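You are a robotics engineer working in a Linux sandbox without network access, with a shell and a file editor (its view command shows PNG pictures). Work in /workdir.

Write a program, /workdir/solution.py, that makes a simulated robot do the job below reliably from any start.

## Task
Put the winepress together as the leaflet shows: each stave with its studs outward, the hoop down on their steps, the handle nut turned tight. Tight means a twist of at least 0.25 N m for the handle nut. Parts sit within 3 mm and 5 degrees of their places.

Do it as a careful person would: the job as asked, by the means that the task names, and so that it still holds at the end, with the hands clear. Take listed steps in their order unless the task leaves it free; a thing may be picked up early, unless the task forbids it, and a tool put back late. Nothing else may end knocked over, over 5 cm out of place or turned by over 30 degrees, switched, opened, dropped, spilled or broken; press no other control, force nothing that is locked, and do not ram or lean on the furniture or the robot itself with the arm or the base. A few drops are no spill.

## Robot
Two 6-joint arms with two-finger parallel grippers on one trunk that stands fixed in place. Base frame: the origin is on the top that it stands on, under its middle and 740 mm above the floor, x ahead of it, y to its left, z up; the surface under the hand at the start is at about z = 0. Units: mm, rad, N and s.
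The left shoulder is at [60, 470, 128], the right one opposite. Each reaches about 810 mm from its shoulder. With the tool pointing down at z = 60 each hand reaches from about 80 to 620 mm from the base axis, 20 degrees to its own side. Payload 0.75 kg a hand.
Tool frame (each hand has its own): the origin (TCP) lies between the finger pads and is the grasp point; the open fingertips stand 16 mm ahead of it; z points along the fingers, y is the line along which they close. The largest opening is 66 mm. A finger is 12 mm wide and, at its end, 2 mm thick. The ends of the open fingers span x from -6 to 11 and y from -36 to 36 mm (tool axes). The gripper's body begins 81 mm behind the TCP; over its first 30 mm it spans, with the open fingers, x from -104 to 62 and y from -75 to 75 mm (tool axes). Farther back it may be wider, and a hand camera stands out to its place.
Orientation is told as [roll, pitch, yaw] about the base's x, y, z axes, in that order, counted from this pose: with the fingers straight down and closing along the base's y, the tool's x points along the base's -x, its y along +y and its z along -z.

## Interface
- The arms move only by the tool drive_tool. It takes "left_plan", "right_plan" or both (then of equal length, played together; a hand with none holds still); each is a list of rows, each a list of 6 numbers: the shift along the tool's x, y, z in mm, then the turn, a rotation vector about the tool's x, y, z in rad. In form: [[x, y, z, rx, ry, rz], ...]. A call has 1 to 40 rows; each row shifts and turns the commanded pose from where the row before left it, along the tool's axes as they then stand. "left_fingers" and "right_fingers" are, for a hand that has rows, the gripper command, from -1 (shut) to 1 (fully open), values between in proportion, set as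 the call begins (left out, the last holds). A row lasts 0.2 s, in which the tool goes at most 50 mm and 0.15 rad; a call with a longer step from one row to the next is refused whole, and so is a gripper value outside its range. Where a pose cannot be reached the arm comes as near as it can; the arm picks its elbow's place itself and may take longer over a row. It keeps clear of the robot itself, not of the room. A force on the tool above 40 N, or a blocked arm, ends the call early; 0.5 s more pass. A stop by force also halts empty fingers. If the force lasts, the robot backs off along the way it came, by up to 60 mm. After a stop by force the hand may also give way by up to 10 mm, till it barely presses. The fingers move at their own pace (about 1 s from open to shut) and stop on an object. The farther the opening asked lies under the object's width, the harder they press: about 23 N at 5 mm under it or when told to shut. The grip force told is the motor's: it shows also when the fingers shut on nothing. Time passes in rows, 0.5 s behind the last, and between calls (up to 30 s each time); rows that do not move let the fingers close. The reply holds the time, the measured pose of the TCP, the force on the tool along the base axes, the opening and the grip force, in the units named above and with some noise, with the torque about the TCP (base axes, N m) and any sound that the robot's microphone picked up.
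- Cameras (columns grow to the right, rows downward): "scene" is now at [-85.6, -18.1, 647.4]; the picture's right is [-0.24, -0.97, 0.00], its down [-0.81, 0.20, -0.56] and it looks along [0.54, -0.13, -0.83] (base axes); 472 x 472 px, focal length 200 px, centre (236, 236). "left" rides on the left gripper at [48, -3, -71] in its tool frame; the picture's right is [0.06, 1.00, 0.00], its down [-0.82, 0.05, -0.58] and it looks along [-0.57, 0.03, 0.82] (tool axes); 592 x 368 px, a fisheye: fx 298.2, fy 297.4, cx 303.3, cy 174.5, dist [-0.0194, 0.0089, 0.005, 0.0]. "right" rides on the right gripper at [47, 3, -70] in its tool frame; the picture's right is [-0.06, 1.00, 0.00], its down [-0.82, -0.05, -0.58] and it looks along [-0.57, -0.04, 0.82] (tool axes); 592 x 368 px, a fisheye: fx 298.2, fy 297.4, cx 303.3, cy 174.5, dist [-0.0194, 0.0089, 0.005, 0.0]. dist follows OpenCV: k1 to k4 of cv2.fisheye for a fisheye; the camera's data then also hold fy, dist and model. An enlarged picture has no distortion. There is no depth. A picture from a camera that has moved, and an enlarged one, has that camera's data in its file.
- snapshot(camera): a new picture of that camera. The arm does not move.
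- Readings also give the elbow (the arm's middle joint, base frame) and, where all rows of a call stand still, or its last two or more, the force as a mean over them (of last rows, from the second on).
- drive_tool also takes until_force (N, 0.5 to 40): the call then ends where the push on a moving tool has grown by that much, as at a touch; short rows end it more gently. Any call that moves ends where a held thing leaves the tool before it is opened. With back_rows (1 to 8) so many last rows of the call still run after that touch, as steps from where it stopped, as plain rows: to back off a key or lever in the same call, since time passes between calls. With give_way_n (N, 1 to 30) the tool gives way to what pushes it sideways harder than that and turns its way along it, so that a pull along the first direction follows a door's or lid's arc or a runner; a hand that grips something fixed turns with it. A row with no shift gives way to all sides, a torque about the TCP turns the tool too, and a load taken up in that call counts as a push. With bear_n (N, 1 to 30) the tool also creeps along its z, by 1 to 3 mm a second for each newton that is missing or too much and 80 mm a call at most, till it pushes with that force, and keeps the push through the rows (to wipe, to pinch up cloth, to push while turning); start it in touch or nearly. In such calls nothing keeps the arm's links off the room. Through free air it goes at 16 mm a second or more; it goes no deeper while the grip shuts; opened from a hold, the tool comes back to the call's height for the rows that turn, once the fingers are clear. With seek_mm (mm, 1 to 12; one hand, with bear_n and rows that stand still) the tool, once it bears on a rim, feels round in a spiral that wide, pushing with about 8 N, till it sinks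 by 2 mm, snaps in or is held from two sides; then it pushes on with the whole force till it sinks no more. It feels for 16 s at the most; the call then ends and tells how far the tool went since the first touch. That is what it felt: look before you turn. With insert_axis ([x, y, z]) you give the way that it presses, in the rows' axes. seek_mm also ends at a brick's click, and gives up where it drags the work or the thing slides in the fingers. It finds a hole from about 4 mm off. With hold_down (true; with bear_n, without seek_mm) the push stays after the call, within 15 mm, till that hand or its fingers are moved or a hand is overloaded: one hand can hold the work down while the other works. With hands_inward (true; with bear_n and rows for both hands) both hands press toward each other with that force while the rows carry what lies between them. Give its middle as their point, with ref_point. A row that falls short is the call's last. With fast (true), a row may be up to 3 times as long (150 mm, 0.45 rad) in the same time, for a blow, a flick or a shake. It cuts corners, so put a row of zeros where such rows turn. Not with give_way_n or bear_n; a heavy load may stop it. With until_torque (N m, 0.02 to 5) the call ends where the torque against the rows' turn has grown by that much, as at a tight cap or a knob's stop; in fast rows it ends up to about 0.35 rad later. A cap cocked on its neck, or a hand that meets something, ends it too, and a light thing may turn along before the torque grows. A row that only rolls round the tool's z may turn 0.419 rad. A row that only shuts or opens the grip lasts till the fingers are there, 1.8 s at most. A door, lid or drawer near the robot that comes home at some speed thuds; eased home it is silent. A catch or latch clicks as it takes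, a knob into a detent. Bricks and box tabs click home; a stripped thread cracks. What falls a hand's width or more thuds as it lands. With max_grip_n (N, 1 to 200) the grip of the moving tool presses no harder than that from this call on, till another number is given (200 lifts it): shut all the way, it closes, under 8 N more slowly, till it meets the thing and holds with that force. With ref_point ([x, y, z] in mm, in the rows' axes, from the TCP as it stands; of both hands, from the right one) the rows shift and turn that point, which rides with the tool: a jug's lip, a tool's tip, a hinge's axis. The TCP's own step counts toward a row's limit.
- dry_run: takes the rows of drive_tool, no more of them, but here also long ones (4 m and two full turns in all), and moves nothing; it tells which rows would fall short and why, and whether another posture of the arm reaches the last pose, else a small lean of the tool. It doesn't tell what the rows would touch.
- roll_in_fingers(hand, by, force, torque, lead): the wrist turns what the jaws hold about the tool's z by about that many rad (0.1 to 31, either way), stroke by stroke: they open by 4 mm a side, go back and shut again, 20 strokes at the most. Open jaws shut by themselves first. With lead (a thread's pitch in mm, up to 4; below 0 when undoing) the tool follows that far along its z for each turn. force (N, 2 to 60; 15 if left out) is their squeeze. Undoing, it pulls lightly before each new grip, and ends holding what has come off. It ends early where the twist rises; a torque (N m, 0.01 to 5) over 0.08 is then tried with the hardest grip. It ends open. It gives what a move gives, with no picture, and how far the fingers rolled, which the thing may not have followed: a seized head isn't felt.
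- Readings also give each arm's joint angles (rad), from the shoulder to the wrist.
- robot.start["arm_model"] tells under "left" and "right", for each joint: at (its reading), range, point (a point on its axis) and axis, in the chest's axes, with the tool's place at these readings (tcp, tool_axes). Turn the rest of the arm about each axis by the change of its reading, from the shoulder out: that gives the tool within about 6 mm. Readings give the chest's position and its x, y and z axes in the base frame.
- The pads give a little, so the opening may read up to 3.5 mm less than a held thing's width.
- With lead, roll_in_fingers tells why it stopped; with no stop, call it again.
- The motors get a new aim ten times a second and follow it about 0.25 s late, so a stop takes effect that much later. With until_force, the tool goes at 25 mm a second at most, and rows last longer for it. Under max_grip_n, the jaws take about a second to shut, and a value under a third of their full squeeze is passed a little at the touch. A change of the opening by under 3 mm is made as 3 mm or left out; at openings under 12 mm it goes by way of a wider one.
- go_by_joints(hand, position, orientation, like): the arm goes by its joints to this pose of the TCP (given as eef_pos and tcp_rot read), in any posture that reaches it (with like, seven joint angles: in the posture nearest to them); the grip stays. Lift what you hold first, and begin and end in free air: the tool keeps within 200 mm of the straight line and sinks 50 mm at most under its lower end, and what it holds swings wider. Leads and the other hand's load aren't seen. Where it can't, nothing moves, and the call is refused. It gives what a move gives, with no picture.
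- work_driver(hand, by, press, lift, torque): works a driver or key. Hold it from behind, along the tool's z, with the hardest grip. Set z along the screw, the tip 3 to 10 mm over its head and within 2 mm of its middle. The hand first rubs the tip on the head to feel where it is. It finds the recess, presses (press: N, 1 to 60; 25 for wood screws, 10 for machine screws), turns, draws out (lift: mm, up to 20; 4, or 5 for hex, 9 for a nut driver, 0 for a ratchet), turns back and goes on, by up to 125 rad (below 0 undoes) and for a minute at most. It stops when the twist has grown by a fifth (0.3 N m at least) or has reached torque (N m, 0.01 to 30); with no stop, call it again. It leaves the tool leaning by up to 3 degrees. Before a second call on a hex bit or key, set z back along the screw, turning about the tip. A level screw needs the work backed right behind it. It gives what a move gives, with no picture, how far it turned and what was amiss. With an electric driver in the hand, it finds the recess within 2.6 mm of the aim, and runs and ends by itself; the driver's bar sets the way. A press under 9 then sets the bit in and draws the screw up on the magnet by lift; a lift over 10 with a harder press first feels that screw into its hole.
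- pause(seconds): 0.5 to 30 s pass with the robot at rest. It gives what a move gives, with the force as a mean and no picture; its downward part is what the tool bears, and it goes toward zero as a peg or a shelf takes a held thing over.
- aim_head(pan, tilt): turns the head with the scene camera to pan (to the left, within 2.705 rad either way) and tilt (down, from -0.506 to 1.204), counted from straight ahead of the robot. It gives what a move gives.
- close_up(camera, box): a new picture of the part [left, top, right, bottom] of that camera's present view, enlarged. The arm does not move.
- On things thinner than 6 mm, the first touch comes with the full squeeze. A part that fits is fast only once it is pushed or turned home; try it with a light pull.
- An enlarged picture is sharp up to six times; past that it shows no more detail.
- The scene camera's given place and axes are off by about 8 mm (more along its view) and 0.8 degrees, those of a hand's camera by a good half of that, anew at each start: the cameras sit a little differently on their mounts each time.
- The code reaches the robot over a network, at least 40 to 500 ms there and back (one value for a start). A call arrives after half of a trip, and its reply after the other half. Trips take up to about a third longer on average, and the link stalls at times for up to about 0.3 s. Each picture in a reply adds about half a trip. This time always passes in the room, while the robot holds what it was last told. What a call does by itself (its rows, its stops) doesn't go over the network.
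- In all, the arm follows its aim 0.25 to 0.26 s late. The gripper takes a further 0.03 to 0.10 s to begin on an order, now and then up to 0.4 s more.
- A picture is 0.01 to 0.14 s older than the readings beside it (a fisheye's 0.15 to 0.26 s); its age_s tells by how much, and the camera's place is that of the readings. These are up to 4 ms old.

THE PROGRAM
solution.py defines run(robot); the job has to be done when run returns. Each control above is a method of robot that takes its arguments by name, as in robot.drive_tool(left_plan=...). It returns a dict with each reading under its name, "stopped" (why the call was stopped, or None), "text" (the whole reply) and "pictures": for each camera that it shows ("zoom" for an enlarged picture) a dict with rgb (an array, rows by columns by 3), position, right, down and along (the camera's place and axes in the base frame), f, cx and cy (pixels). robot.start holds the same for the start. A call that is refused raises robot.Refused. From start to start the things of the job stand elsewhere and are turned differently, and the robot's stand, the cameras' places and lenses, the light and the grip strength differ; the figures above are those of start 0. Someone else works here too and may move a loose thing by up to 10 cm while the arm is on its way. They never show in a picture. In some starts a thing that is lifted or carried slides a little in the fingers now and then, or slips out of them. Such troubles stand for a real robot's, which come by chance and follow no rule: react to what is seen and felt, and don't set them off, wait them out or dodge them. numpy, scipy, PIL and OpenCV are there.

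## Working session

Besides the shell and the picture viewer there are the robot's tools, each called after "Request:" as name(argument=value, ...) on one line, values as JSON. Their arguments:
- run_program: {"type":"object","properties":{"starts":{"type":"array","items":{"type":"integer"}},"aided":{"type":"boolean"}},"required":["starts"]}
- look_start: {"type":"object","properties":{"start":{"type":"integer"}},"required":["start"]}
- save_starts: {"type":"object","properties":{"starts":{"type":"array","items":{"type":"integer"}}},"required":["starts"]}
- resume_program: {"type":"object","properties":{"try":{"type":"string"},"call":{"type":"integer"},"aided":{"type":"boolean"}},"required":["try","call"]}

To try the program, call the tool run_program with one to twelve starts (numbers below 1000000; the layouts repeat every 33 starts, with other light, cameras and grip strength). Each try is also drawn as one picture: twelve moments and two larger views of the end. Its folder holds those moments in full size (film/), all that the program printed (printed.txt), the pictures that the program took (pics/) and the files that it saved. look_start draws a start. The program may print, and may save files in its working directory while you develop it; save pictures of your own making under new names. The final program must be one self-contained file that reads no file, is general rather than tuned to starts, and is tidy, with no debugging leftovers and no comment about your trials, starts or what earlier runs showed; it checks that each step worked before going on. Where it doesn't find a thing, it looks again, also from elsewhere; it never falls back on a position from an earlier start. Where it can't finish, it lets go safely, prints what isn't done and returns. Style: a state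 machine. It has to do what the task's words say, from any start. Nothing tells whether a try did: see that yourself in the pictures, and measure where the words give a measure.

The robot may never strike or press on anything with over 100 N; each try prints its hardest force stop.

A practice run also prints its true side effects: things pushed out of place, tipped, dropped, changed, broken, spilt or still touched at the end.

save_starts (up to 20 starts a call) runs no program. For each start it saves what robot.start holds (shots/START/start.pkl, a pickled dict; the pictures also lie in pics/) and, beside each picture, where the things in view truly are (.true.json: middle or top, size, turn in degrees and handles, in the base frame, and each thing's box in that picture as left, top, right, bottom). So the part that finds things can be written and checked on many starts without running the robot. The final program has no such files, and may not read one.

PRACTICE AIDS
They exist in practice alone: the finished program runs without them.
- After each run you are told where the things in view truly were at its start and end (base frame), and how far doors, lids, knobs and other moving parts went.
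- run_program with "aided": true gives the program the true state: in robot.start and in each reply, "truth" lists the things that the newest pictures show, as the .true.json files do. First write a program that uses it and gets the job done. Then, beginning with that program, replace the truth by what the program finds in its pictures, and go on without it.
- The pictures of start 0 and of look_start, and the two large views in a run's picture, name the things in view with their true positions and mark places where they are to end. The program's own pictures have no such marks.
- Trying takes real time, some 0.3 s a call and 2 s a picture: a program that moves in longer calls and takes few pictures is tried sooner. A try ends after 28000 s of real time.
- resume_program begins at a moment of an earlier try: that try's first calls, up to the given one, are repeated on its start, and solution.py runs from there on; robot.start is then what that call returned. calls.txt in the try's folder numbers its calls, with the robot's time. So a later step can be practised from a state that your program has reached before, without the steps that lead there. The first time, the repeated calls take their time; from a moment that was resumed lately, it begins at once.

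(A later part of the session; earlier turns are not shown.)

```bash
cd /workdir; cat src/00_head.py src/10_geometry.py src/20_shapes.py src/25_parts.py
```

```text
"""Puts the winepress together: disc, plate, spacers, staves, hoop, washer and handle nut."""

import itertools
import math
from collections import Counter
from enum import Enum, auto
from functools import lru_cache, partial

import cv2
import numpy as np
from scipy.ndimage import uniform_filter
from scipy.optimize import least_squares
from scipy.spatial import ConvexHull
from scipy.spatial.transform import Rotation

# ---------------------------------------------------------------- poses

UP = np.array([0.0, 0.0, 1.0])
TOOL_DOWN = np.diag([-1.0, 1.0, -1.0])
DEGREE = math.pi / 180


def rot(vector):
    return cv2.Rodrigues(np.asarray(vector, float).reshape(3, 1))[0]


def rotvec(matrix):
    return Rotation.from_matrix(matrix[:3, :3]).as_rotvec()


def about_y(angle):
    cos, sin = math.cos(angle), math.sin(angle)
    return np.array([[cos, 0, sin], [0, 1, 0], [-sin, 0, cos]])


def about_z(angle):
    cos, sin = math.cos(angle), math.sin(angle)
    return np.array([[cos, -sin, 0], [sin, cos, 0], [0, 0, 1]])


def pose(position=(0.0, 0.0, 0.0), matrix=None):
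    result = np.eye(4)
    result[:3, 3] = position
    if matrix is not None:
        result[:3, :3] = matrix
    return result


def standing(position, yaw=0.0):
    return pose(position, about_z(yaw))


def inverse(frame):
    return np.linalg.inv(frame)


def apply(frame, points):
    return np.asarray(points, float) @ frame[:3, :3].T + frame[:3, 3]


def shifted(frame, shift):
    return pose(frame[:3, 3] + shift, frame[:3, :3])


def raised(frame, height):
    return shifted(frame, height * UP)


def nudged(frame, change, pivot=None):
    """A pose shifted by change[:3] and turned by change[3:6] about a point, all in the axes of the pose's parent."""
    pivot = frame[:3, 3] if pivot is None else pivot
    turn = rot(change[3:6])
    return pose(pivot + change[:3] + turn @ (frame[:3, 3] - pivot), turn @ frame[:3, :3])


def difference(frame, reference, point=(0.0, 0.0, 0.0)):
    """The shift of a point of a body, and the body's turn, from one pose to another."""
    return np.r_[apply(frame, point) - apply(reference, point), rotvec(frame[:3, :3] @ reference[:3, :3].T)]


def yaw_of(frame):
    return math.atan2(frame[1, 0], frame[0, 0])


def levelled(frame, height=0.0):
    return standing([frame[0, 3], frame[1, 3], height], yaw_of(frame))


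def tilt_of(frame):
    return math.acos(np.clip(frame[2, 2], -1.0, 1.0))


def turn_of(first, second):
    return math.acos(np.clip(((first[:3, :3] * second[:3, :3]).sum() - 1) / 2, -1.0, 1.0))


def wrap(angle, period=2 * math.pi):
    return (angle + period / 2) % period - period / 2


def unit(vector):
    vector = np.asarray(vector, float)
    return vector / np.maximum(np.linalg.norm(vector, axis=-1, keepdims=True), 1e-9)


def length(vector):
    return math.sqrt(np.dot(vector, vector))


def heading(angle):
    return np.array([math.cos(angle), math.sin(angle), 0.0])


def bearing_of(vector):
    return math.atan2(vector[1], vector[0])


def turn_between(first, second):
    """The shortest rotation that takes one direction into another."""
    axis = np.cross(first, second)
    return rot(unit(axis) * math.atan2(length(axis), float(np.dot(first, second))))


def leaning(yaw, lean):
    """The tool's axes when it faces yaw and its fingers lean forward; the camera is then on the low side."""
    return about_z(yaw) @ about_y(-lean) @ TOOL_DOWN


def corners_of(low, high):
    return np.array(list(itertools.product(*zip(low, high))), float)


# ---------------------------------------------------------------- shapes

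PLAIN, LIT, RIDGE = range(3)
OUTLINE, CREASE, BRIGHT = range(3)
ANY, RED, WOOD, BROWN, GOLD, STEEL, BLACK, WHITE = range(8)
EDGE_ON = 0.008


class Convex:
    """The convex solid round some corners."""

    def __init__(self, corners):
        corners = np.asarray(corners, float)
        hull = ConvexHull(corners)
        faces = np.unique(hull.equations.round(4), axis=0)
        self.normals, self.distances = faces[:, :3], -faces[:, 3]
        self.edges = []
        for face, neighbours in enumerate(hull.neighbors):
            for other in neighbours[neighbours > face]:
                first, second = hull.equations[[face, other], :3]
                if first @ second < 0.999:
                    start, end = corners[np.intersect1d(hull.simplices[face], hull.simplices[other])]
                    self.edges.append((start, end, first, second))

    def cloud(self, step):
        return np.concatenate([np.linspace(start, end, 2 + int(length(end - start) / step))
                               for start, end, _, _ in self.edges])

    def span(self, starts, rays, grow):
        """Where rays enter and leave the solid."""
        room = self.distances + grow - starts @ self.normals.T
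        rate = rays @ self.normals.T
        rate = np.where(np.abs(rate) < 1e-9, 1e-9, rate)
        reach = room / rate
        return np.where(rate < 0, reach, -np.inf).max(1), np.where(rate > 0, reach, np.inf).min(1)

    def distance(self, points):
        return (points @ self.normals.T - self.distances).max(1)


def box(low, high, frame=np.eye(4)):
    return Convex(apply(frame, corners_of(low, high)))


class Cylinder:
    """An upright cylinder."""

    def __init__(self, radius, low, high, centre=(0.0, 0.0)):
        self.radius, self.low, self.high, self.centre = radius, low, high, np.array(centre, float)

    def cloud(self, step):
        angles = np.linspace(0, 2 * math.pi, max(6, int(2 * math.pi * self.radius / step)), endpoint=False)
        ring = self.centre + self.radius * np.c_[np.cos(angles), np.sin(angles)]
        levels = 2 + int((self.high - self.low) / max(step, self.radius))
        return np.concatenate([np.c_[ring, np.full(len(ring), z)] for z in np.linspace(self.low, self.high, levels)])

    def span(self, starts, rays, grow):
        flat, way = starts[:, :2] - self.centre, rays[:, :2]
        square = (way ** 2).sum(1) + 1e-9
        nearest = -(flat * way).sum(1) / square
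        inside = nearest ** 2 - ((flat ** 2).sum(1) - (self.radius + grow) ** 2) / square
        half = np.where(inside > 0, np.sqrt(np.abs(inside)), -1e9)
        rise = np.where(np.abs(rays[:, 2]) < 1e-9, 1e-9, rays[:, 2])
        first, second = (self.low - grow - starts[:, 2]) / rise, (self.high + grow - starts[:, 2]) / rise
        return (np.maximum(nearest - half, np.minimum(first, second)),
                np.minimum(nearest + half, np.maximum(first, second)))

    def distance(self, points):
        aside = np.hypot(points[:, 0] - self.centre[0], points[:, 1] - self.centre[1]) - self.radius
        above = np.maximum(self.low - points[:, 2], points[:, 2] - self.high)
        return np.hypot(np.maximum(aside, 0), np.maximum(above, 0)) + np.minimum(np.maximum(aside, above), 0)


def shaft(radius):
    return Cylinder(radius, -1e4, 1e4) if radius else None


class Shape:
    """A rigid thing: the edges that a camera can see of it, and the solids, each perhaps hollow, that it fills.

    An edge sample is a point, its tangent, and for each of the two faces that meet there the face's normal and the
    direction into it. A LIT edge borders an upward face that outshines its surroundings; a RIDGE shows only where
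    it is part of the outline. The bulk, if given, is a coarser set of solids to keep clear of.
    """

    def __init__(self, solids=(), step=5.0):
        self.samples, self.barrels, self.solids = [np.zeros((0, 20))], [], [(solid, None) for solid in solids]
        self.bulk, self.step = None, step

    def finished(self):
        self.samples, self.bulk = np.concatenate(self.samples), self.bulk or self.solids
        self.cloud = np.unique(np.concatenate([solid.cloud(self.step) for solid, _ in self.bulk]).round(2), axis=0)
        self.middle = (self.cloud.min(0) + self.cloud.max(0)) / 2
        self.radius = float(np.linalg.norm(self.cloud - self.middle, axis=1).max())
        return self

    def edge(self, points, tangents, first, second, colour, mark=PLAIN):
        points = np.asarray(points, float)
        tangents, first, second = (unit(np.broadcast_to(v, points.shape)) for v in (tangents, first, second))
        into_first, into_second = np.cross(tangents, first), np.cross(tangents, second)
        into_first *= -np.sign((into_first * second).sum(1, keepdims=True))
        into_second *= -np.sign((into_second * first).sum(1, keepdims=True))
        marks = np.tile([colour, mark], (len(points), 1))
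        self.samples.append(np.c_[points, tangents, first, second, into_first, into_second, marks])

    def line(self, start, end, first, second, colour, step, mark=PLAIN):
        start, end = np.asarray(start, float), np.asarray(end, float)
        count = max(1, round(length(end - start) / step))
        parts = (np.arange(count)[:, None] + 1.0) / (count + 1.0)
        self.edge(start + parts * (end - start), end - start, first, second, colour, mark)

    def circle(self, radius, height, facing, outward, colour, count, mark=PLAIN, gap=0.0, centre=(0.0, 0.0)):
        angles = gap + (np.arange(count) + 0.5) / count * (2 * math.pi - 2 * gap)
        radial = np.c_[np.cos(angles), np.sin(angles), np.zeros(count)]
        points = radius * radial + [centre[0], centre[1], height]
        self.edge(points, np.cross(UP, radial), facing * UP, outward * radial, colour, mark)

    def barrel(self, radius, low, high, colour, count):
        self.barrels.append((radius, low + (np.arange(count) + 1.0) / (count + 1.0) * (high - low), colour))

    def tube(self, bore, radius, low, high, colour, count, foot=True):
        self.circle(radius, high, 1, 1, colour, count)
        if foot:
            self.circle(radius, low, -1, 1, colour, count)
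        if high - low > 6:
            self.barrel(radius, low, high, colour, int((high - low) / 3))
        self.solids.append((Cylinder(radius, low, high), shaft(bore)))

    def prism(self, profile, half, colour, step):
        """The edges of a counter-clockwise (x, z) profile drawn out along y; hollow corners are left out."""
        corners = np.array([[x, 0.0, z] for x, z in profile])
        sides = np.roll(corners, -1, 0) - corners
        normals = unit(np.cross([0.0, 1.0, 0.0], sides))
        across = np.array([0.0, half, 0.0])
        for k, corner in enumerate(corners):
            for end in (across, -across):
                self.line(corner + end, corner + sides[k] + end, normals[k], end, colour, step)
            if sides[k] @ normals[k - 1] < 0:
                self.line(corner - across, corner + across, normals[k - 1], normals[k], colour, step / 2)

    def block(self, solid, colour, step, mark=RIDGE):
        for start, end, first, second in solid.edges:
            self.line(start, end, first, second, colour, min(step, length(end - start) / 5), mark)
        self.solids.append((solid, None))

    def edges_from(self, eye):
        """All edge samples as seen from a point: place, tangent, own side, colour, kind, and which face the eye."""
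        points, tangents, first, second, into_first, into_second = np.split(self.samples[:, :18], 6, axis=1)
        colours, marks = self.samples[:, 18:].astype(int).T
        sight = unit(eye - points)
        facing_first, facing_second = (first * sight).sum(1), (second * sight).sum(1)
        crease = (facing_first > EDGE_ON) & (facing_second > EDGE_ON)
        take_first = np.where(crease, first[:, 2] >= second[:, 2], facing_first > EDGE_ON)
        own = np.where(take_first[:, None], into_first, into_second)
        kinds = np.where(crease, CREASE, OUTLINE)
        kinds[(marks == LIT) & take_first | crease & (np.abs(first[:, 2] - second[:, 2]) > 0.6)] = BRIGHT
        shown = np.maximum(facing_first, facing_second) > EDGE_ON
        shown &= ~crease | (np.minimum(facing_first, facing_second) > 0.06) & (marks != RIDGE)
        columns = [[points], [tangents], [own], [colours], [kinds], [shown]]
        for radius, heights, colour in self.barrels:
            far, count = max(length(eye[:2]), radius * 1.0001), len(heights)
            for side in (-1, 1):
                radial = heading(bearing_of(eye) + side * math.acos(radius / far))
                values = (radius * radial + heights[:, None] * UP, np.tile(UP, (count, 1)), np.tile(-radial, (count, 1)),
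                          np.full(count, colour), np.full(count, OUTLINE), np.full(count, far > radius * 1.15))
                for column, value in zip(columns, values):
                    column.append(value)
        return [np.concatenate(column) for column in columns]

    def hides(self, points, eye, grow):
        rays = eye - points
        nearest = 0.5 / np.linalg.norm(rays, axis=1)
        hidden = np.zeros(len(points), bool)
        for solid, hollow in self.solids:
            enter, leave = solid.span(points, rays, grow)
            enter, leave = np.maximum(enter, nearest), np.minimum(leave, 1.0)
            hit = enter < leave
            if hollow is not None and hit.any():
                hollow_enter, hollow_leave = hollow.span(points, rays, -grow)
                hit &= (enter < hollow_enter) | (leave > hollow_leave)
            hidden |= hit
        return hidden

    def distance(self, points):
        nearest = np.full(len(points), np.inf)
        for solid, hollow in self.bulk:
            away = solid.distance(points)
            nearest = np.minimum(nearest, away if hollow is None else np.maximum(away, -hollow.distance(points)))
        return nearest


class Thing:
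    """A shape at a pose in the base frame."""

    def __init__(self, shape, frame, kind=None):
        self.shape, self.pose, self.kind = shape, frame, kind

    @property
    def middle(self):
        return apply(self.pose, self.shape.middle)

    @property
    def points(self):
        return apply(self.pose, self.shape.cloud)

    @property
    def bottom(self):
        return float((self.shape.cloud @ self.pose[2, :3]).min() + self.pose[2, 3])

    def at(self, frame):
        return Thing(self.shape, frame, self.kind)

    def gap(self, other, enough):
        """The distance to another thing; anything beyond enough counts as enough."""
        if length(self.middle - other.middle) > self.shape.radius + other.shape.radius + enough:
            return enough
        between = inverse(other.pose) @ self.pose
        least = enough
        for points, shape in ((apply(between, self.shape.cloud), other.shape),
                              (apply(inverse(between), other.shape.cloud), self.shape)):
            points = points[((points - shape.middle) ** 2).sum(1) < (shape.radius + enough) ** 2]
            if len(points):
                least = min(least, float(shape.distance(points).min()))
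        return least


# ---------------------------------------------------------------- the winepress, the room and the gripper (mm)

FLOOR, SOCKET_TOP, SOCKET_RING, SPINDLE_TOP = 62.0, 82.0, 63.1, 200.0
STAVE_STEP, STAVE_LENGTH = 90.0, 112.0
THREAD_START, PITCH = 10.3, 1.75
SOCKETS = [standing(SOCKET_RING * heading(angle * DEGREE) + FLOOR * UP, angle * DEGREE) for angle in range(18, 360, 36)]
SLOTS = [standing([x, y, 6.0]) for x in (25.0, -25.0) for y in (-96.0, -48.0, 0.0, 48.0, 96.0)]
FINGERTIP = np.array([3.7, 0.0, 15.4])
WIDEST = 66.0


def pan_shape():
    """The origin is on the table under the spindle, and x points along the spout."""
    shape = Shape()
    shape.circle(97.8, 76.3, 1, 1, RED, 100, gap=0.26)
    shape.circle(93.7, 76.3, 1, -1, RED, 100, LIT, gap=0.26)
    shape.circle(97.8, 62.4, -1, 1, RED, 80, gap=0.26)
    shape.barrel(5.9, SOCKET_TOP, 125.0, ANY, 10)
    shape.circle(4.0, SPINDLE_TOP, 1, 1, ANY, 12)
    shape.solids = [(Cylinder(97.8, 62.4, 76.3), shaft(93.7)), (Cylinder(97.8, FLOOR - 1, FLOOR), None),
                    (Cylinder(6.0, FLOOR, SPINDLE_TOP), None)]
    shape.bulk = [shape.solids[0], shape.solids[2], (Cylinder(98.0, 0.0, FLOOR), None),
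                  (Cylinder(73.0, FLOOR, SOCKET_TOP), shaft(54.0)), (box([90, -19, 60], [124, 19, 77]), None)]
    depth = SOCKET_TOP - FLOOR
    for socket in SOCKETS:
        for thick, wide, outward in ((8.73, 16.55, 1), (6.35, 14.32, -1)):
            rim = apply(socket, [[thick, -wide, depth], [thick, wide, depth], [-thick, wide, depth], [-thick, -wide, depth]])
            for start, end in zip(rim, np.roll(rim, -1, 0)):
                shape.line(start, end, UP, outward * np.cross(end - start, UP), RED, 5.0, LIT)
        shape.solids.append((box([-8.73, -16.55, 0], [8.73, 16.55, depth], socket),
                             box([-6.35, -14.32, -500], [6.35, 14.32, 500], socket)))
    for side in (-1, 1):
        shape.line([100, side * 17.6, 71], [122, side * 17.6, 71], UP, [0, side, 0], RED, 3.0)
    for angle in (60, 180, 300):
        foot = 91.5 * heading(angle * DEGREE)[:2]
        shape.circle(13.0, 3.0, 1, 1, BLACK, 16, centre=foot)
        shape.bulk.append((Cylinder(13.0, 0.0, 60.0, foot), None))
    return shape.finished()


def stave_shape():
    """The origin is in the middle of the foot, and x points to the side with the studs and the step."""
    profile = [(-6, 0), (6, 0), (6, STAVE_STEP), (1, STAVE_STEP), (1, 102), (-3, STAVE_LENGTH), (-6, STAVE_LENGTH)]
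    neck = [[x, y, z] for x, z in profile[3:] + [(-6, STAVE_STEP)] for y in (-14, 14)]
    shape = Shape([box([-6, -14, 0], [6, 14, STAVE_STEP]), Convex(neck)])
    shape.prism(profile, 14.0, WOOD, 3.0)
    return shape.finished()


def wheel_shape(colour, thickness, hub, height):
    shape = Shape()
    shape.tube(6.5, 51.0, 0.0, thickness, colour, 80)
    shape.tube(6.5, hub, thickness, height, colour, 36, foot=False)
    shape.circle(6.5, height, 1, -1, colour, 20)
    return shape.finished()


def ring_shape(colour, bore, radius, height, band=()):
    shape = Shape()
    count = int(30 + radius)
    shape.tube(bore, radius, 0.0, height, colour, count)
    shape.circle(bore, height, 1, -1, colour, int(15 + bore))
    shape.circle(bore, 0.0, -1, -1, colour, int(15 + bore))
    for level in band:
        shape.circle(radius, level, -1, 1, ANY, count)
    return shape.finished()


def nut_shape():
    """The handle lies along x."""
    shape = Shape([Cylinder(11.0, 0.0, 22.0)])
    bar = [corners_of(-half, half) + 30 * UP for half in np.array([41.4, 6.6, 7.8]) - 3.5 * (1 - np.eye(3))]
    shape.block(Convex(np.concatenate(bar)), RED, 3.0)
    shape.circle(15.8, 0.0, -1, 1, RED, 60, RIDGE)
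    shape.circle(13.0, 22.0, 1, 1, RED, 40, RIDGE)
    shape.bulk = [shape.solids[1], (Cylinder(16.0, 0.0, 10.0), shaft(6.5)), (Cylinder(13.0, 10.0, 22.0), shaft(6.5))]
    return shape.finished()


def screwed(frame, turn):
    """The nut's pose after a clockwise turn on its thread."""
    return frame @ standing([0, 0, -PITCH * turn / (2 * math.pi)], -turn)


def rack_shape():
    shape = Shape(step=12.0)
    shape.block(box([-44, -125, 0], [44, 125, 22]), ANY, 5.0, PLAIN)
    return shape.finished()


def leaflet_shape():
    """The origin is in the middle of the lower edge; the board leans back along x."""
    shape = Shape(step=25.0)
    shape.block(box([0, -209, 2], [3, 209, 298], pose(matrix=about_y(30 * DEGREE))), WHITE, 6.0)
    shape.bulk = [(Convex([[x, y, z] for x, z in ((-3, 0), (147, 262), (160, 262), (230, 0)) for y in (-212, 212)]), None)]
    return shape.finished()


def pole_shape():
    """The scene camera's pole, of which only the foot can hide anything."""
    shape = Shape([Cylinder(40.0, 0.0, 30.0)], 25.0)
    shape.bulk = [(solid, None) for solid in (Cylinder(58.0, 0.0, 60.0, (5, 0)), Cylinder(45.0, 60.0, 300.0, (-25, 0)),
                                              Cylinder(45.0, 300.0, 720.0, (-165, 0)))]
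    return shape.finished()


def finger_corner(side, opening, near, outer, back):
    """A point on one of a finger's four long edges, some way back from its tip."""
    return np.array([8.7 + 0.205 * back if near else -1.3 - 0.352 * back,
                     side * (opening / 2 + 0.097 * back + outer * (1.72 + 0.327 * back)), FINGERTIP[2] - back])


@lru_cache(maxsize=None)
def fingers_shape(opening):
    shape = Shape(step=6.0)
    for side in (-1, 1):
        corners = [finger_corner(side, opening, *which) for which in itertools.product((0, 1), (0, 1), (0, 62))]
        root = corners_of([-22, side * (opening / 2 + 5), -76], [21, side * (opening / 2 + 36), -50])
        shape.solids.append((Convex(np.r_[corners, root]), None))
        inner, outer, far, near = [0, -side, 0.097], [0, side, 0.424], [-1, 0, 0.352], [1, 0, 0.205]
        for start, end, first, second, step in (((0, 0, 0), (0, 0, 50), inner, far, 2.5),
                                                ((1, 1, 0), (1, 1, 35), outer, near, 2.0),
                                                ((0, 0, 0), (1, 0, 0), inner, UP, 1.0)):
            shape.line(finger_corner(side, opening, *start), finger_corner(side, opening, *end), first, second, BLACK, step)
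    return shape.finished()


class Kind:
    """A sort of part, with the colour, height and radius of the face by which it is spotted from above."""

    def __init__(self, name, shape, colour, level, radius, height, turns_alike=0, reversible=False):
        self.name, self.shape, self.colour, self.level, self.radius = name, shape, colour, level, radius
        self.height, self.turns_alike, self.reversible = height, turns_alike, reversible

    @property
    def round(self):
        return self.turns_alike == 0

    def half_turned(self, frame, axis):
        """A pose of the part after half a turn about one of its own axes."""
        return nudged(frame, np.r_[0.0, 0.0, 0.0, math.pi * frame[:3, axis]], apply(frame, self.height / 2 * UP))


PAN = Kind("pan", pan_shape(), RED, 73.0, 94.0, SPINDLE_TOP, 1)
DISC = Kind("drain disc", wheel_shape(STEEL, 3.0, 14.0, 22.0), STEEL, 4.0, 50.0, 22.0)
PLATE = Kind("pressing plate", wheel_shape(BROWN, 16.0, 22.0, 30.0), BROWN, 14.0, 51.0, 30.0)
SPACER = Kind("spacer block", ring_shape(WOOD, 6.5, 25.0, 30.0, (11.0, 19.0)), WOOD, 27.0, 26.0, 30.0, reversible=True)
STAVE = Kind("stave", stave_shape(), WOOD, 60.0, 14.0, STAVE_LENGTH, 1)
HOOP = Kind("hoop", ring_shape(ANY, 66.4, 71.0, 18.0), BLACK, 9.0, 69.0, 18.0, reversible=True)
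WASHER = Kind("thrust washer", ring_shape(GOLD, 6.6, 19.0, 10.0), GOLD, 7.0, 19.0, 10.0, reversible=True)
NUT = Kind("handle nut", nut_shape(), RED, 27.0, 20.0, 38.0, 2)
RACK = Kind("rack", rack_shape(), WOOD, 70.0, 90.0, 22.0, 1)
LEAFLET = Kind("leaflet", leaflet_shape(), WHITE, 0.0, 209.0, 260.0, 1)
PALM = Shape([box([-30, -76, -112], [34, 76, -75]), box([30, -20, -105], [63, 20, -66]),
              box([-105, -26, -155], [-25, 26, -81]), box([-32, -38, -200], [36, 38, -100])], 12.0).finished()
ARM_BASE = Shape([Cylinder(122.0, 0.0, 24.0), Cylinder(76.0, 24.0, 85.0), Cylinder(62.0, 85.0, 165.0),
                  box([-230, -55, 0], [0, 55, 80])], 25.0).finished()
CAMERA_POLE = pole_shape()
ARM_LINK = Shape([box([-36, -36, -30], [36, 36, 335])], 30.0).finished()
```

```bash
cd /workdir; cat src/30_vision.py src/35_finder.py
```

```text
# ---------------------------------------------------------------- pictures

# Ranges of log red/green, log blue/green and log brightness, each counted from the colour of the table.
COLOURS = {RED: ((0.42, 9), (-0.4, 0.4), (-9, 9)), WOOD: ((0.045, 0.3), (-0.38, -0.05), (-0.55, 9)),
           BROWN: ((0.17, 0.45), (-0.4, -0.08), (-1.1, 0.05)), GOLD: ((0.02, 0.6), (-9, -0.45), (-9, 9)),
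           STEEL: ((-0.3, -0.04), (0.03, 0.4), (-0.6, 9)), BLACK: ((-0.35, 0.25), (-0.4, 0.5), (-9, -0.75)),
           WHITE: ((-0.3, -0.05), (0.06, 0.4), (0.2, 9))}
SOFTNESS = (0.015, 0.015, 0.08)
DRIFT = (1.2, 1.2, 1.2)


def camera_pose(picture):
    left, _, right = np.linalg.svd(np.c_[picture["right"], picture["down"], picture["along"]])
    return pose(picture["position"], left @ right)


class View:
    """A picture without distortion, with the camera's pose, the table's colour in it, and the robot's parts."""

    def __init__(self, picture, camera, table=None, robot_parts=()):
        self.rgb = np.asarray(picture["rgb"], np.float32)
        self.focal, self.centre = picture["f"], np.array([picture["cx"], picture["cy"]]) - 0.5
        self.camera, self.table, self.robot_parts = camera, table, list(robot_parts)
        self.blurred = {}

    def project(self, points):
        points = np.atleast_2d(points)
        return self.centre + self.focal * points[:, :2] / np.maximum(points[:, 2:], 1.0)

    def pixels_of(self, points):
        return self.project(apply(inverse(self.camera), points))

    def contains(self, pixels, margin=0):
        height, width = self.rgb.shape[:2]
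        return (pixels >= margin).all(1) & (pixels[:, 0] < width - margin) & (pixels[:, 1] < height - margin)

    def sample(self, pixels, blur=1.0):
        if blur not in self.blurred:
            self.blurred[blur] = cv2.GaussianBlur(self.rgb, (0, 0), blur)
        pixels = pixels.astype(np.float32)
        return cv2.remap(self.blurred[blur], pixels[..., 0], pixels[..., 1], cv2.INTER_LINEAR,
                         borderMode=cv2.BORDER_REPLICATE)

    def shades(self, rgb):
        logs = np.log((rgb + 6) / (self.table + 6))
        return logs[..., 0] - logs[..., 1], logs[..., 2] - logs[..., 1], logs.mean(-1)

    def likeness(self, colour, rgb):
        """How well pixels go with one of the parts' colours, from 0 to 1."""
        like = np.ones(rgb.shape[:-1])
        if colour != ANY and self.table is not None:
            for shade, (low, high), soft in zip(self.shades(rgb), COLOURS[colour], SOFTNESS):
                like *= np.clip(0.5 + np.minimum(shade - low, high - shade) / (3 * soft), 0, 1)
        return like

    def hidden(self, points, things, grow=1.0):
        """Which points the things hide from the camera."""
        eye, hidden = self.camera[:3, 3], np.zeros(len(points), bool)
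        rays = unit(points - eye)
        for thing in things:
            way = thing.middle - eye
            near = np.flatnonzero(way @ way - (rays @ way) ** 2 < (thing.shape.radius + grow) ** 2)
            if len(near):
                back = inverse(thing.pose)
                hidden[near] |= thing.shape.hides(apply(back, points[near]), apply(back, eye), grow)
        return hidden


class Sight:
    """One shape in one view, behind some other things. placing(x) gives its pose for the unknowns x."""

    def __init__(self, view, shape, placing, others=()):
        self.view, self.shape, self.placing, self.others = view, shape, placing, list(others)
        self.points, self.hits, self.merit = np.zeros((0, 3)), np.zeros(0), 0.0

    def search(self, x, reach):
        """Looks across each visible edge, up to reach mm to either side, for edges in the picture."""
        view, placed = self.view, self.placing(x)
        frame = inverse(view.camera) @ placed
        eye = inverse(frame)[:3, 3]
        points, tangents, own, colours, kinds, shown = self.shape.edges_from(eye)
        seen = apply(frame, points)
        pixels = view.project(seen)
        along = view.project(apply(frame, points + 0.1 * tangents)) - pixels
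        scale = view.focal / np.maximum(seen[:, 2], 1.0)
        index = np.flatnonzero(shown & (seen[:, 2] > 10) & view.contains(pixels, 5)
                               & (np.linalg.norm(along, axis=1) > 0.015 * scale))
        index = index[~self.shape.hides(points[index], eye, -0.15)]
        index = index[~view.hidden(apply(placed, points[index]), self.others, 0.6)]
        self.points, self.hits, self.merit = points[index], np.zeros(len(index)), 0.0
        if not len(index):
            return
        pixels, along, colours, kinds = pixels[index], unit(along[index]), colours[index], kinds[index]
        self.normals = along[:, ::-1] * [-1, 1]
        inward = view.project(apply(frame, points[index] + 0.1 * own[index])) - pixels
        self.normals *= np.where((inward * self.normals).sum(1) < 0, -1, 1)[:, None]
        self.pixels, self.scale = pixels, float(np.median(scale[index]))
        half = max(reach * self.scale, 4.0)
        step = 0.5 if half < 14 else 1.0 if half < 36 else 2.0
        offsets = np.arange(-int(half / step) - 7, int(half / step) + 8) * step
        lines = pixels[:, None] + offsets[None, :, None] * self.normals[:, None]
        blur = max(0.8, step)
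        profile = sum(view.sample(lines + k * blur * along[:, None], blur) for k in (-3, -1.5, 0, 1.5, 3)) / 5
        lag = 2 if step < 1 else 1
        change = profile[:, 2 * lag:] - profile[:, :-2 * lag]
        level = profile[:, lag:-lag].mean(2) + 25
        grey = change.mean(2)
        tint = np.linalg.norm(change - grey[..., None], axis=2)
        strength = np.where((kinds == BRIGHT)[:, None] & (grey <= 0), 0, np.hypot(grey, 1.5 * tint))
        before, middle, after = strength[:, :-2], strength[:, 1:-1], strength[:, 2:]
        peak = (middle > before) & (middle >= after)
        bend = np.minimum(before + after - 2 * middle, -1e-6)
        self.found = offsets[lag + 1:-lag - 1] + step * np.clip(0.5 * (before - after) / bend, -0.5, 0.5)
        contrast = np.maximum(middle - 1.0, 0) / level[:, 1:-1]
        places = np.arange(lag + 1, len(offsets) - lag - 1)
        inner, outer = np.minimum(places + 2 * lag + 1, len(offsets) - 1), np.maximum(places - 2 * lag - 1, 0)
        fitting = np.ones(contrast.shape)
        for colour in set(colours) - {ANY}:
            like, outline = view.likeness(colour, profile[colours == colour]), kinds[colours == colour] == OUTLINE
            fitting[colours == colour] = (0.35 + 0.65 * like[:, inner]) * (1 - 0.5 * outline[:, None] * like[:, outer])
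        self.edges = np.where(peak, contrast ** 2 / (contrast ** 2 + 0.04 ** 2), 0)
        self.worth = self.edges * fitting

    def offsets(self, x):
        return ((self.view.pixels_of(apply(self.placing(x), self.points)) - self.pixels) * self.normals).sum(1)

    def pull(self, offsets, width):
        """Where the picture's edges draw each sample, and how surely."""
        nearness = self.worth * np.exp(-0.5 * ((self.found - offsets[:, None]) / width) ** 2)
        total = nearness.sum(1)
        return (nearness * self.found).sum(1) / (total + 1e-9) - offsets, total / (total + 0.2)

    def judge(self, x):
        if len(self.points):
            near = np.abs(self.found - self.offsets(x)[:, None]) < max(1.0, 0.35 * self.scale)
            self.hits, self.merit = (self.edges * near).max(1), (self.worth * near).max(1).sum()


class Fit:
    """Finds the unknowns x that lay the shapes on the pictures' edges. Each is 0, give or take its spread.

    Its support is the share of the edges that should be in view which the pictures do show. Its merit, by which
    fits are compared, also counts whether those edges have the right colours.
    """

    def __init__(self, sights, spread, reach, start=(), finest=1.2):
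        spread = np.asarray(spread, float)
        x = np.r_[start, np.zeros(len(spread) - len(start))]
        information = np.diag(spread ** -2.0)
        for reach in [reach] + [step for step in (8.0, 3.0, 1.2) if finest <= step < 0.65 * reach]:
            for sight in sights:
                sight.search(x, reach)
            active = [sight for sight in sights if len(sight.points)]
            slopes = [self.slope(sight, x, spread) for sight in active]
            for part in (0.55, 0.55, 0.45, 0.38, 0.3, 0.25, 0.2):
                information, drift = np.diag(spread ** -2.0), -x / spread ** 2
                for sight, slope in zip(active, slopes):
                    width = max(part * reach * sight.scale, 0.9)
                    error, trust = sight.pull(sight.offsets(x), width)
                    trust = trust / (2.5 * width) ** 2
                    information += slope.T @ (trust[:, None] * slope)
                    drift += slope.T @ (trust * error)
                x = x + np.linalg.solve(information, drift)
        for sight in sights:
            sight.judge(x)
        hits = np.concatenate([sight.hits for sight in sights])
        self.sights, self.x, self.covariance = sights, x, np.linalg.inv(information)
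        self.samples, self.support = len(hits), float(hits.sum() / (len(hits) + 3))
        self.pose, self.merit = sights[0].placing(x), sum(sight.merit for sight in sights) / (len(hits) + 10)

    @staticmethod
    def slope(sight, x, spread):
        here, steps = sight.offsets(x), np.minimum(spread, 1.0) * 1e-3
        return np.array([(sight.offsets(x + step * axis) - here) / step for step, axis in zip(steps, np.eye(len(x)))]).T


def surest_fit(sights, likely, possible, starts):
    """The fit within the likely spread, unless one from the starts, within the possible spread, is clearly better."""
    staying = Fit(sights, likely, 1.2)
    roaming = max((Fit(sights, possible, 3.0, start) for start in [(), *starts]), key=lambda fit: fit.merit)
    if roaming.merit > 1.06 * staying.merit:
        return Fit(sights, possible, 1.2, roaming.x)
    return Fit(sights, likely, 1.2, staying.x)


def sights_of(views, things, others=(), pivot=None):
    """Things that move as one, by a shift and a turn about a pivot. Three more unknowns shift them in each later view."""
    pivot = things[0].middle if pivot is None else pivot

    def placing(frame, index, x):
        return shifted(nudged(frame, x, pivot), x[3 * index + 3:3 * index + 6] if index else 0.0)

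    return [Sight(view, thing.shape, partial(placing, thing.pose, index),
                  [other for other in itertools.chain(things, others, view.robot_parts) if other is not thing])
            for index, view in enumerate(views) for thing in things]


def fit_things(views, things, spread, reach, others=(), pivot=None, start=(), finest=1.2):
    return Fit(sights_of(views, things, others, pivot), spread + DRIFT * (len(views) - 1), reach, start, finest)


def moved(things, frame):
    """Copies of things that move as one, with the first of them at a pose."""
    return [thing.at(frame @ inverse(things[0].pose) @ thing.pose) for thing in things]


def best_fit(views, guesses, spread, reach, others=()):
    """Tries several guesses, each a list of things, and refines those that the pictures bear out best."""
    rough = [(fit_things(views, things, spread, reach, others, finest=3.0), things) for things in guesses]
    likeliest = [moved(things, fit.pose) for fit, things in sorted(rough, key=lambda pair: -pair[0].merit)[:3]]
    return max((fit_things(views, things, spread, 3.0, others) for things in guesses[:1] + likeliest),
               key=lambda fit: fit.merit)


# ---------------------------------------------------------------- finding things on the table

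CELL = 4.0
GRID = np.stack(np.meshgrid(np.arange(-50, 780, CELL), np.arange(-760, 640, CELL), indexing="ij"), -1)
ON_TABLE = (25.0, 25.0, 3.0, 0.01, 0.01, 0.25)
LEVEL = (25.0, 25.0, 2.0, 1e-4, 1e-4, 0.25)
RESTING = (25.0, 25.0, 0.01, 1e-4, 1e-4, 0.25)
ON_PRESS = (3.0, 3.0, 8.0, 0.08, 0.08, 0.25)
ANYHOW = (15.0, 15.0, 15.0, 0.3, 0.3, 0.3)
VOXEL = 6.0
TUMBLES = Rotation.random(2500, 0).as_matrix()


def table_colour(views, things):
    """The middling colour of the table in front of the robot, or None if too little of it is in view."""
    points = np.c_[GRID[25:130:2, 80:300:2].reshape(-1, 2), np.zeros(53 * 110)]
    colours = []
    for view in views:
        pixels = view.pixels_of(points)
        free = view.contains(pixels) & ~view.hidden(points, list(things) + view.robot_parts, 8.0)
        if free.any():
            colours.append(view.sample(pixels[None, free])[0])
    return np.median(np.concatenate(colours), 0) if sum(map(len, colours)) > 100 else None


def colour_map(views, colour, level):
    """How much of a colour lies at each cell of a level plane, and which cells are in view."""
    points = np.dstack([GRID, np.full(GRID.shape[:2], level)]).reshape(-1, 3)
    total, count = np.zeros(GRID.shape[:2]), np.zeros(GRID.shape[:2])
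    for view in views:
        pixels = view.pixels_of(points)
        seen = view.contains(pixels).reshape(count.shape)
        total += seen * view.likeness(colour, view.sample(pixels.reshape(GRID.shape)))
        count += seen
    return total / np.maximum(count, 1), count > 0


def ring_mean(values, inner, outer):
    span = np.arange(-int(outer / CELL), int(outer / CELL) + 1) * CELL
    radius = np.hypot(*np.meshgrid(span, span))
    kernel = ((radius >= inner) & (radius <= outer)).astype(float)
    return cv2.filter2D(values, -1, kernel / kernel.sum(), borderType=cv2.BORDER_CONSTANT)


def peaks(score, apart, least, most):
    score, found = score.copy(), []
    while len(found) < most and score.max() > least:
        found.append(np.r_[GRID[np.unravel_index(score.argmax(), score.shape)], 0.0])
        score[np.linalg.norm(GRID - found[-1][:2], axis=2) < apart] = 0
    return found


def long_axis(values, centre, radius):
    """The middle and the direction of the patch round a point."""
    near = np.linalg.norm(GRID - centre[:2], axis=2) < radius
    weights, points = values[near] + 1e-9, GRID[near]
    middle = weights @ points / weights.sum()
    axes = np.linalg.eigh(np.cov(points.T, aweights=weights))[1]
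    return np.r_[middle, 0.0], bearing_of(axes[:, 1])


def unexplained(views, colour, level, things):
    """A colour map without what the known things account for."""
    values, _ = colour_map(views, colour, level)
    cells = np.flatnonzero(values > 0.1)
    points = np.c_[GRID.reshape(-1, 2)[cells], np.full(len(cells), level)]
    eye = views[0].camera[:3, 3]
    beyond = eye + (points - eye) * (eye[2] + 2) / (eye[2] - level)
    values.flat[cells[views[0].hidden(beyond, things, 7.0)]] = 0
    return values


def spot(views, kind, things, most=3):
    """The places on the table where things of a kind may stand upright, the likeliest first."""
    values = unexplained(views, kind.colour, kind.level, things)
    if kind is HOOP:
        score = ring_mean(values, 64, 74) - np.maximum(ring_mean(values, 35, 52), ring_mean(values, 86, 100))
    else:
        score = ring_mean(values, 0, kind.radius) - ring_mean(values, kind.radius + 8, kind.radius + 22)
    places = peaks(score, max(kind.radius, 40), 0.1, most)
    return [long_axis(values, place, 55)[0] for place in places] if kind in (NUT, STAVE) else places


def resting_guesses(views, kind, things, most):
    """For each place where a part may stand on the table, the poses worth trying there."""
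    if kind.round:
        near = [standing([x, y, 0]) for x in (0, -16, 16) for y in (0, -16, 16)]
    else:
        near = [standing([0, 0, 0], yaw * DEGREE) for yaw in range(0, 360 // kind.turns_alike, 20)]
    return [[shifted(frame, place) for frame in near] for place in spot(views, kind, things, most)]


def colour_evidence(views, colour, cells, things):
    """At each point of a block, how many views show a colour that no known thing accounts for, less those that don't."""
    points, total = cells.reshape(-1, 3), np.zeros(cells.shape[:-1])
    alike = [thing for thing in things if thing.kind not in (None, RACK) and thing.kind.colour == colour]
    for view in views:
        eye, pixels = view.camera[:3, 3], view.pixels_of(points)
        like = view.likeness(colour, view.sample(pixels.reshape(len(cells), -1, 2))).ravel()
        beyond = eye + (points - eye) * eye[2] / np.maximum(eye[2] - points[:, 2:], 20.0)
        shown = view.contains(pixels) & ~view.hidden(points, things + view.robot_parts, 2.0)
        total += (shown * (like - 1 + like * ~view.hidden(beyond, alike, 2.0))).reshape(total.shape)
    return total


def tumbled_guesses(views, kind, point, things):
    """For each place near a point where views from several sides show a part's colour, the poses that best fill it."""
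    shape, across = kind.shape, np.arange(-150.0, 151.0, VOXEL)
    cells = np.stack(np.meshgrid(point[0] + across, point[1] + across, np.arange(2.0, point[2] + 110.0, VOXEL), indexing="ij"), -1)
    border = int(shape.radius / VOXEL) + 4
    evidence = np.pad(colour_evidence(views, kind.colour, cells, things), border, constant_values=-1.0)
    shown = np.maximum(evidence, 0)
    middles = np.argsort((uniform_filter(shown, 11) - uniform_filter(shown, 3)).ravel())[:900]
    probes = np.random.default_rng(0).uniform(shape.cloud.min(0) - 14, shape.cloud.max(0) + 14, (20000, 3))
    outside = shape.distance(probes)
    core, rind = probes[outside < -1.5][:50] - shape.middle, probes[(outside > 9) & (outside < 14)][:40] - shape.middle

    def mean_of(values, points):
        steps = np.rint(points / VOXEL).astype(int) @ (np.array(values.strides) // values.itemsize)
        return values.take(middles[:, None] + steps, mode="clip").mean(1)

    scores = np.array([mean_of(evidence, core @ turn.T) - 0.5 * mean_of(shown, rind @ turn.T) for turn in TUMBLES])
    centres = cells[0, 0, 0] + VOXEL * (np.transpose(np.unravel_index(middles, evidence.shape)) - border)
    places = []
    while len(places) < 3 and scores.max() > 0.15:
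        near = np.linalg.norm(centres - centres[scores.max(0).argmax()], axis=1) < 30.0
        best = scores[:, near].argmax(1)
        places.append([pose(centres[near][best[index]] - TUMBLES[index] @ shape.middle, TUMBLES[index])
                       for index in np.argsort(-scores[:, near].max(1))[:24]])
        note("tumbled", None, None, round(scores.max(), 2), centres[scores.max(0).argmax()])
        scores[:, near] = 0
    return places


def look_alikes(kind, frame):
    """A part's pose, and others that are easily taken for it."""
    changes = [standing([0, 0, 0])] + [standing(sense * np.array(shift), sense * turn) for sense in (1, -1)
                                       for shift, turn in (((5, 0, 0), 0), ((0, 5, 0), 0), ((0, 0, 8), 0), ((0, 0, 0), 0.3))]
    return [turned @ change for turned in [frame] + [kind.half_turned(frame, axis) for axis in range(3)] for change in changes]


def spout_evidence(views, frame):
    """How red the views are where a pan at this pose has its spout and legs, and not beside them."""
    spout = corners_of([103, -13, 70], [116, 13, 70])
    flanks = corners_of([108, -27, 70], [116, 27, 70])
    legs = np.array([90 * heading(angle * DEGREE) + z * UP for angle in (60, 180, 300) for z in (12, 24)])
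    evidence = 0.0
    for view in views:
        for points, weight in ((spout, 1.0), (flanks, -0.5), (legs, 0.5)):
            pixels = view.pixels_of(apply(frame, points))
            red = view.likeness(RED, view.sample(pixels[None]))[0]
            evidence += weight * (red * view.contains(pixels)).mean()
    return evidence


def fit_pan(views, place):
    """The pan's fit near a place. The sockets give its yaw but for tenths of a turn, and the spout gives the rest."""
    guesses = [[Thing(PAN.shape, standing(place, yaw * DEGREE))] for yaw in (0, 9, 18, 27)]
    frame = best_fit(views, guesses, ON_TABLE, 12.0).pose
    frame = max((frame @ standing([0, 0, 0], yaw * DEGREE) for yaw in range(0, 360, 36)),
                key=lambda turned: spout_evidence(views, turned))
    return fit_things(views, [Thing(PAN.shape, frame)], (10.0, 10.0, 15.0, 0.02, 0.02, 0.05), 3.0)


def find_leaflet(views, things):
    """The leaflet is the wide white patch whose lower edge stands on the table."""
    white, _ = colour_map(views, WHITE, 0.0)
    ahead, behind = (cv2.blur(np.roll(white, shift, 0), (int(380 / CELL), 9), borderType=cv2.BORDER_CONSTANT)
                     for shift in (-6, 6))
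    for place in peaks(ahead - behind, 150, 0.1, 2):
        guesses = [[Thing(LEAFLET.shape, standing(place + [0, y, 0], yaw))] for y in (-30, 0, 30) for yaw in (-0.12, 0, 0.12)]
        fit = best_fit(views, guesses, ON_TABLE, 25.0, things)
        if fit.support > 0.45:
            return fit.pose
    return None


def rack_guesses(view, place):
    """Staves stand upright, so the rack is where wood shows at every height."""
    footprint = np.min([colour_map([view], WOOD, level)[0] for level in (35, 60, 85, 110)], 0)
    middle, yaw = long_axis(footprint, place, 170)
    return [standing(middle, yaw + math.pi / 2) @ standing([x, y, 0], turn)
            for x in (-10, 0, 10) for y in (-10, 0, 10) for turn in (-0.07, 0, 0.07)]


def moved_rack_guesses(view, group):
    """Poses near a rack's last one at which the view shows most of its colours, given the staves that it holds."""
    rack, frames, scores = group[0], [], []
    board = np.array([[x, y, 22.0] for x in (-40, 0, 40) for y in range(-120, 121, 24)])
    staves = np.reshape([apply(inverse(rack.pose) @ stave.pose, [[0, 0, 50], [0, 0, 100]]) for stave in group[1:]], (-1, 3))
    for x, y, turn in itertools.product(range(-120, 121, 12), range(-120, 121, 12), np.arange(-0.6, 0.61, 0.1)):
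        frames.append(rack.pose @ standing([x, y, 0], turn))
        rgb = view.sample(view.pixels_of(apply(frames[-1], np.r_[board, staves]))[None])[0]
        wood = view.likeness(WOOD, rgb)
        scores.append(np.maximum(view.likeness(BROWN, rgb), 0.7 * wood)[:len(board)].sum() + wood[len(board):].sum())
    return [frames[index] for index in np.argsort(scores)[-30:]]


def turned_round(things):
    return [thing.at(thing.pose @ standing([0, 0, 0], math.pi * (thing.kind is STAVE))) for thing in things]


def fit_facing(views, things, spread, others):
    """Fits things with their staves facing either way, and gives the better fit with the things as it has them."""
    tries = [(best_fit(views, [moved(group, group[0].pose @ pose([x, 0, 0])) for x in (-4, 0, 4)], spread, 4.0, others),
              group) for group in (things, turned_round(things))]
    note("facing", None, [fit.merit * 100 for fit, _ in tries])
    fit, group = max(tries, key=lambda pair: pair[0].merit)
    return fit, moved(group, fit.pose)
```

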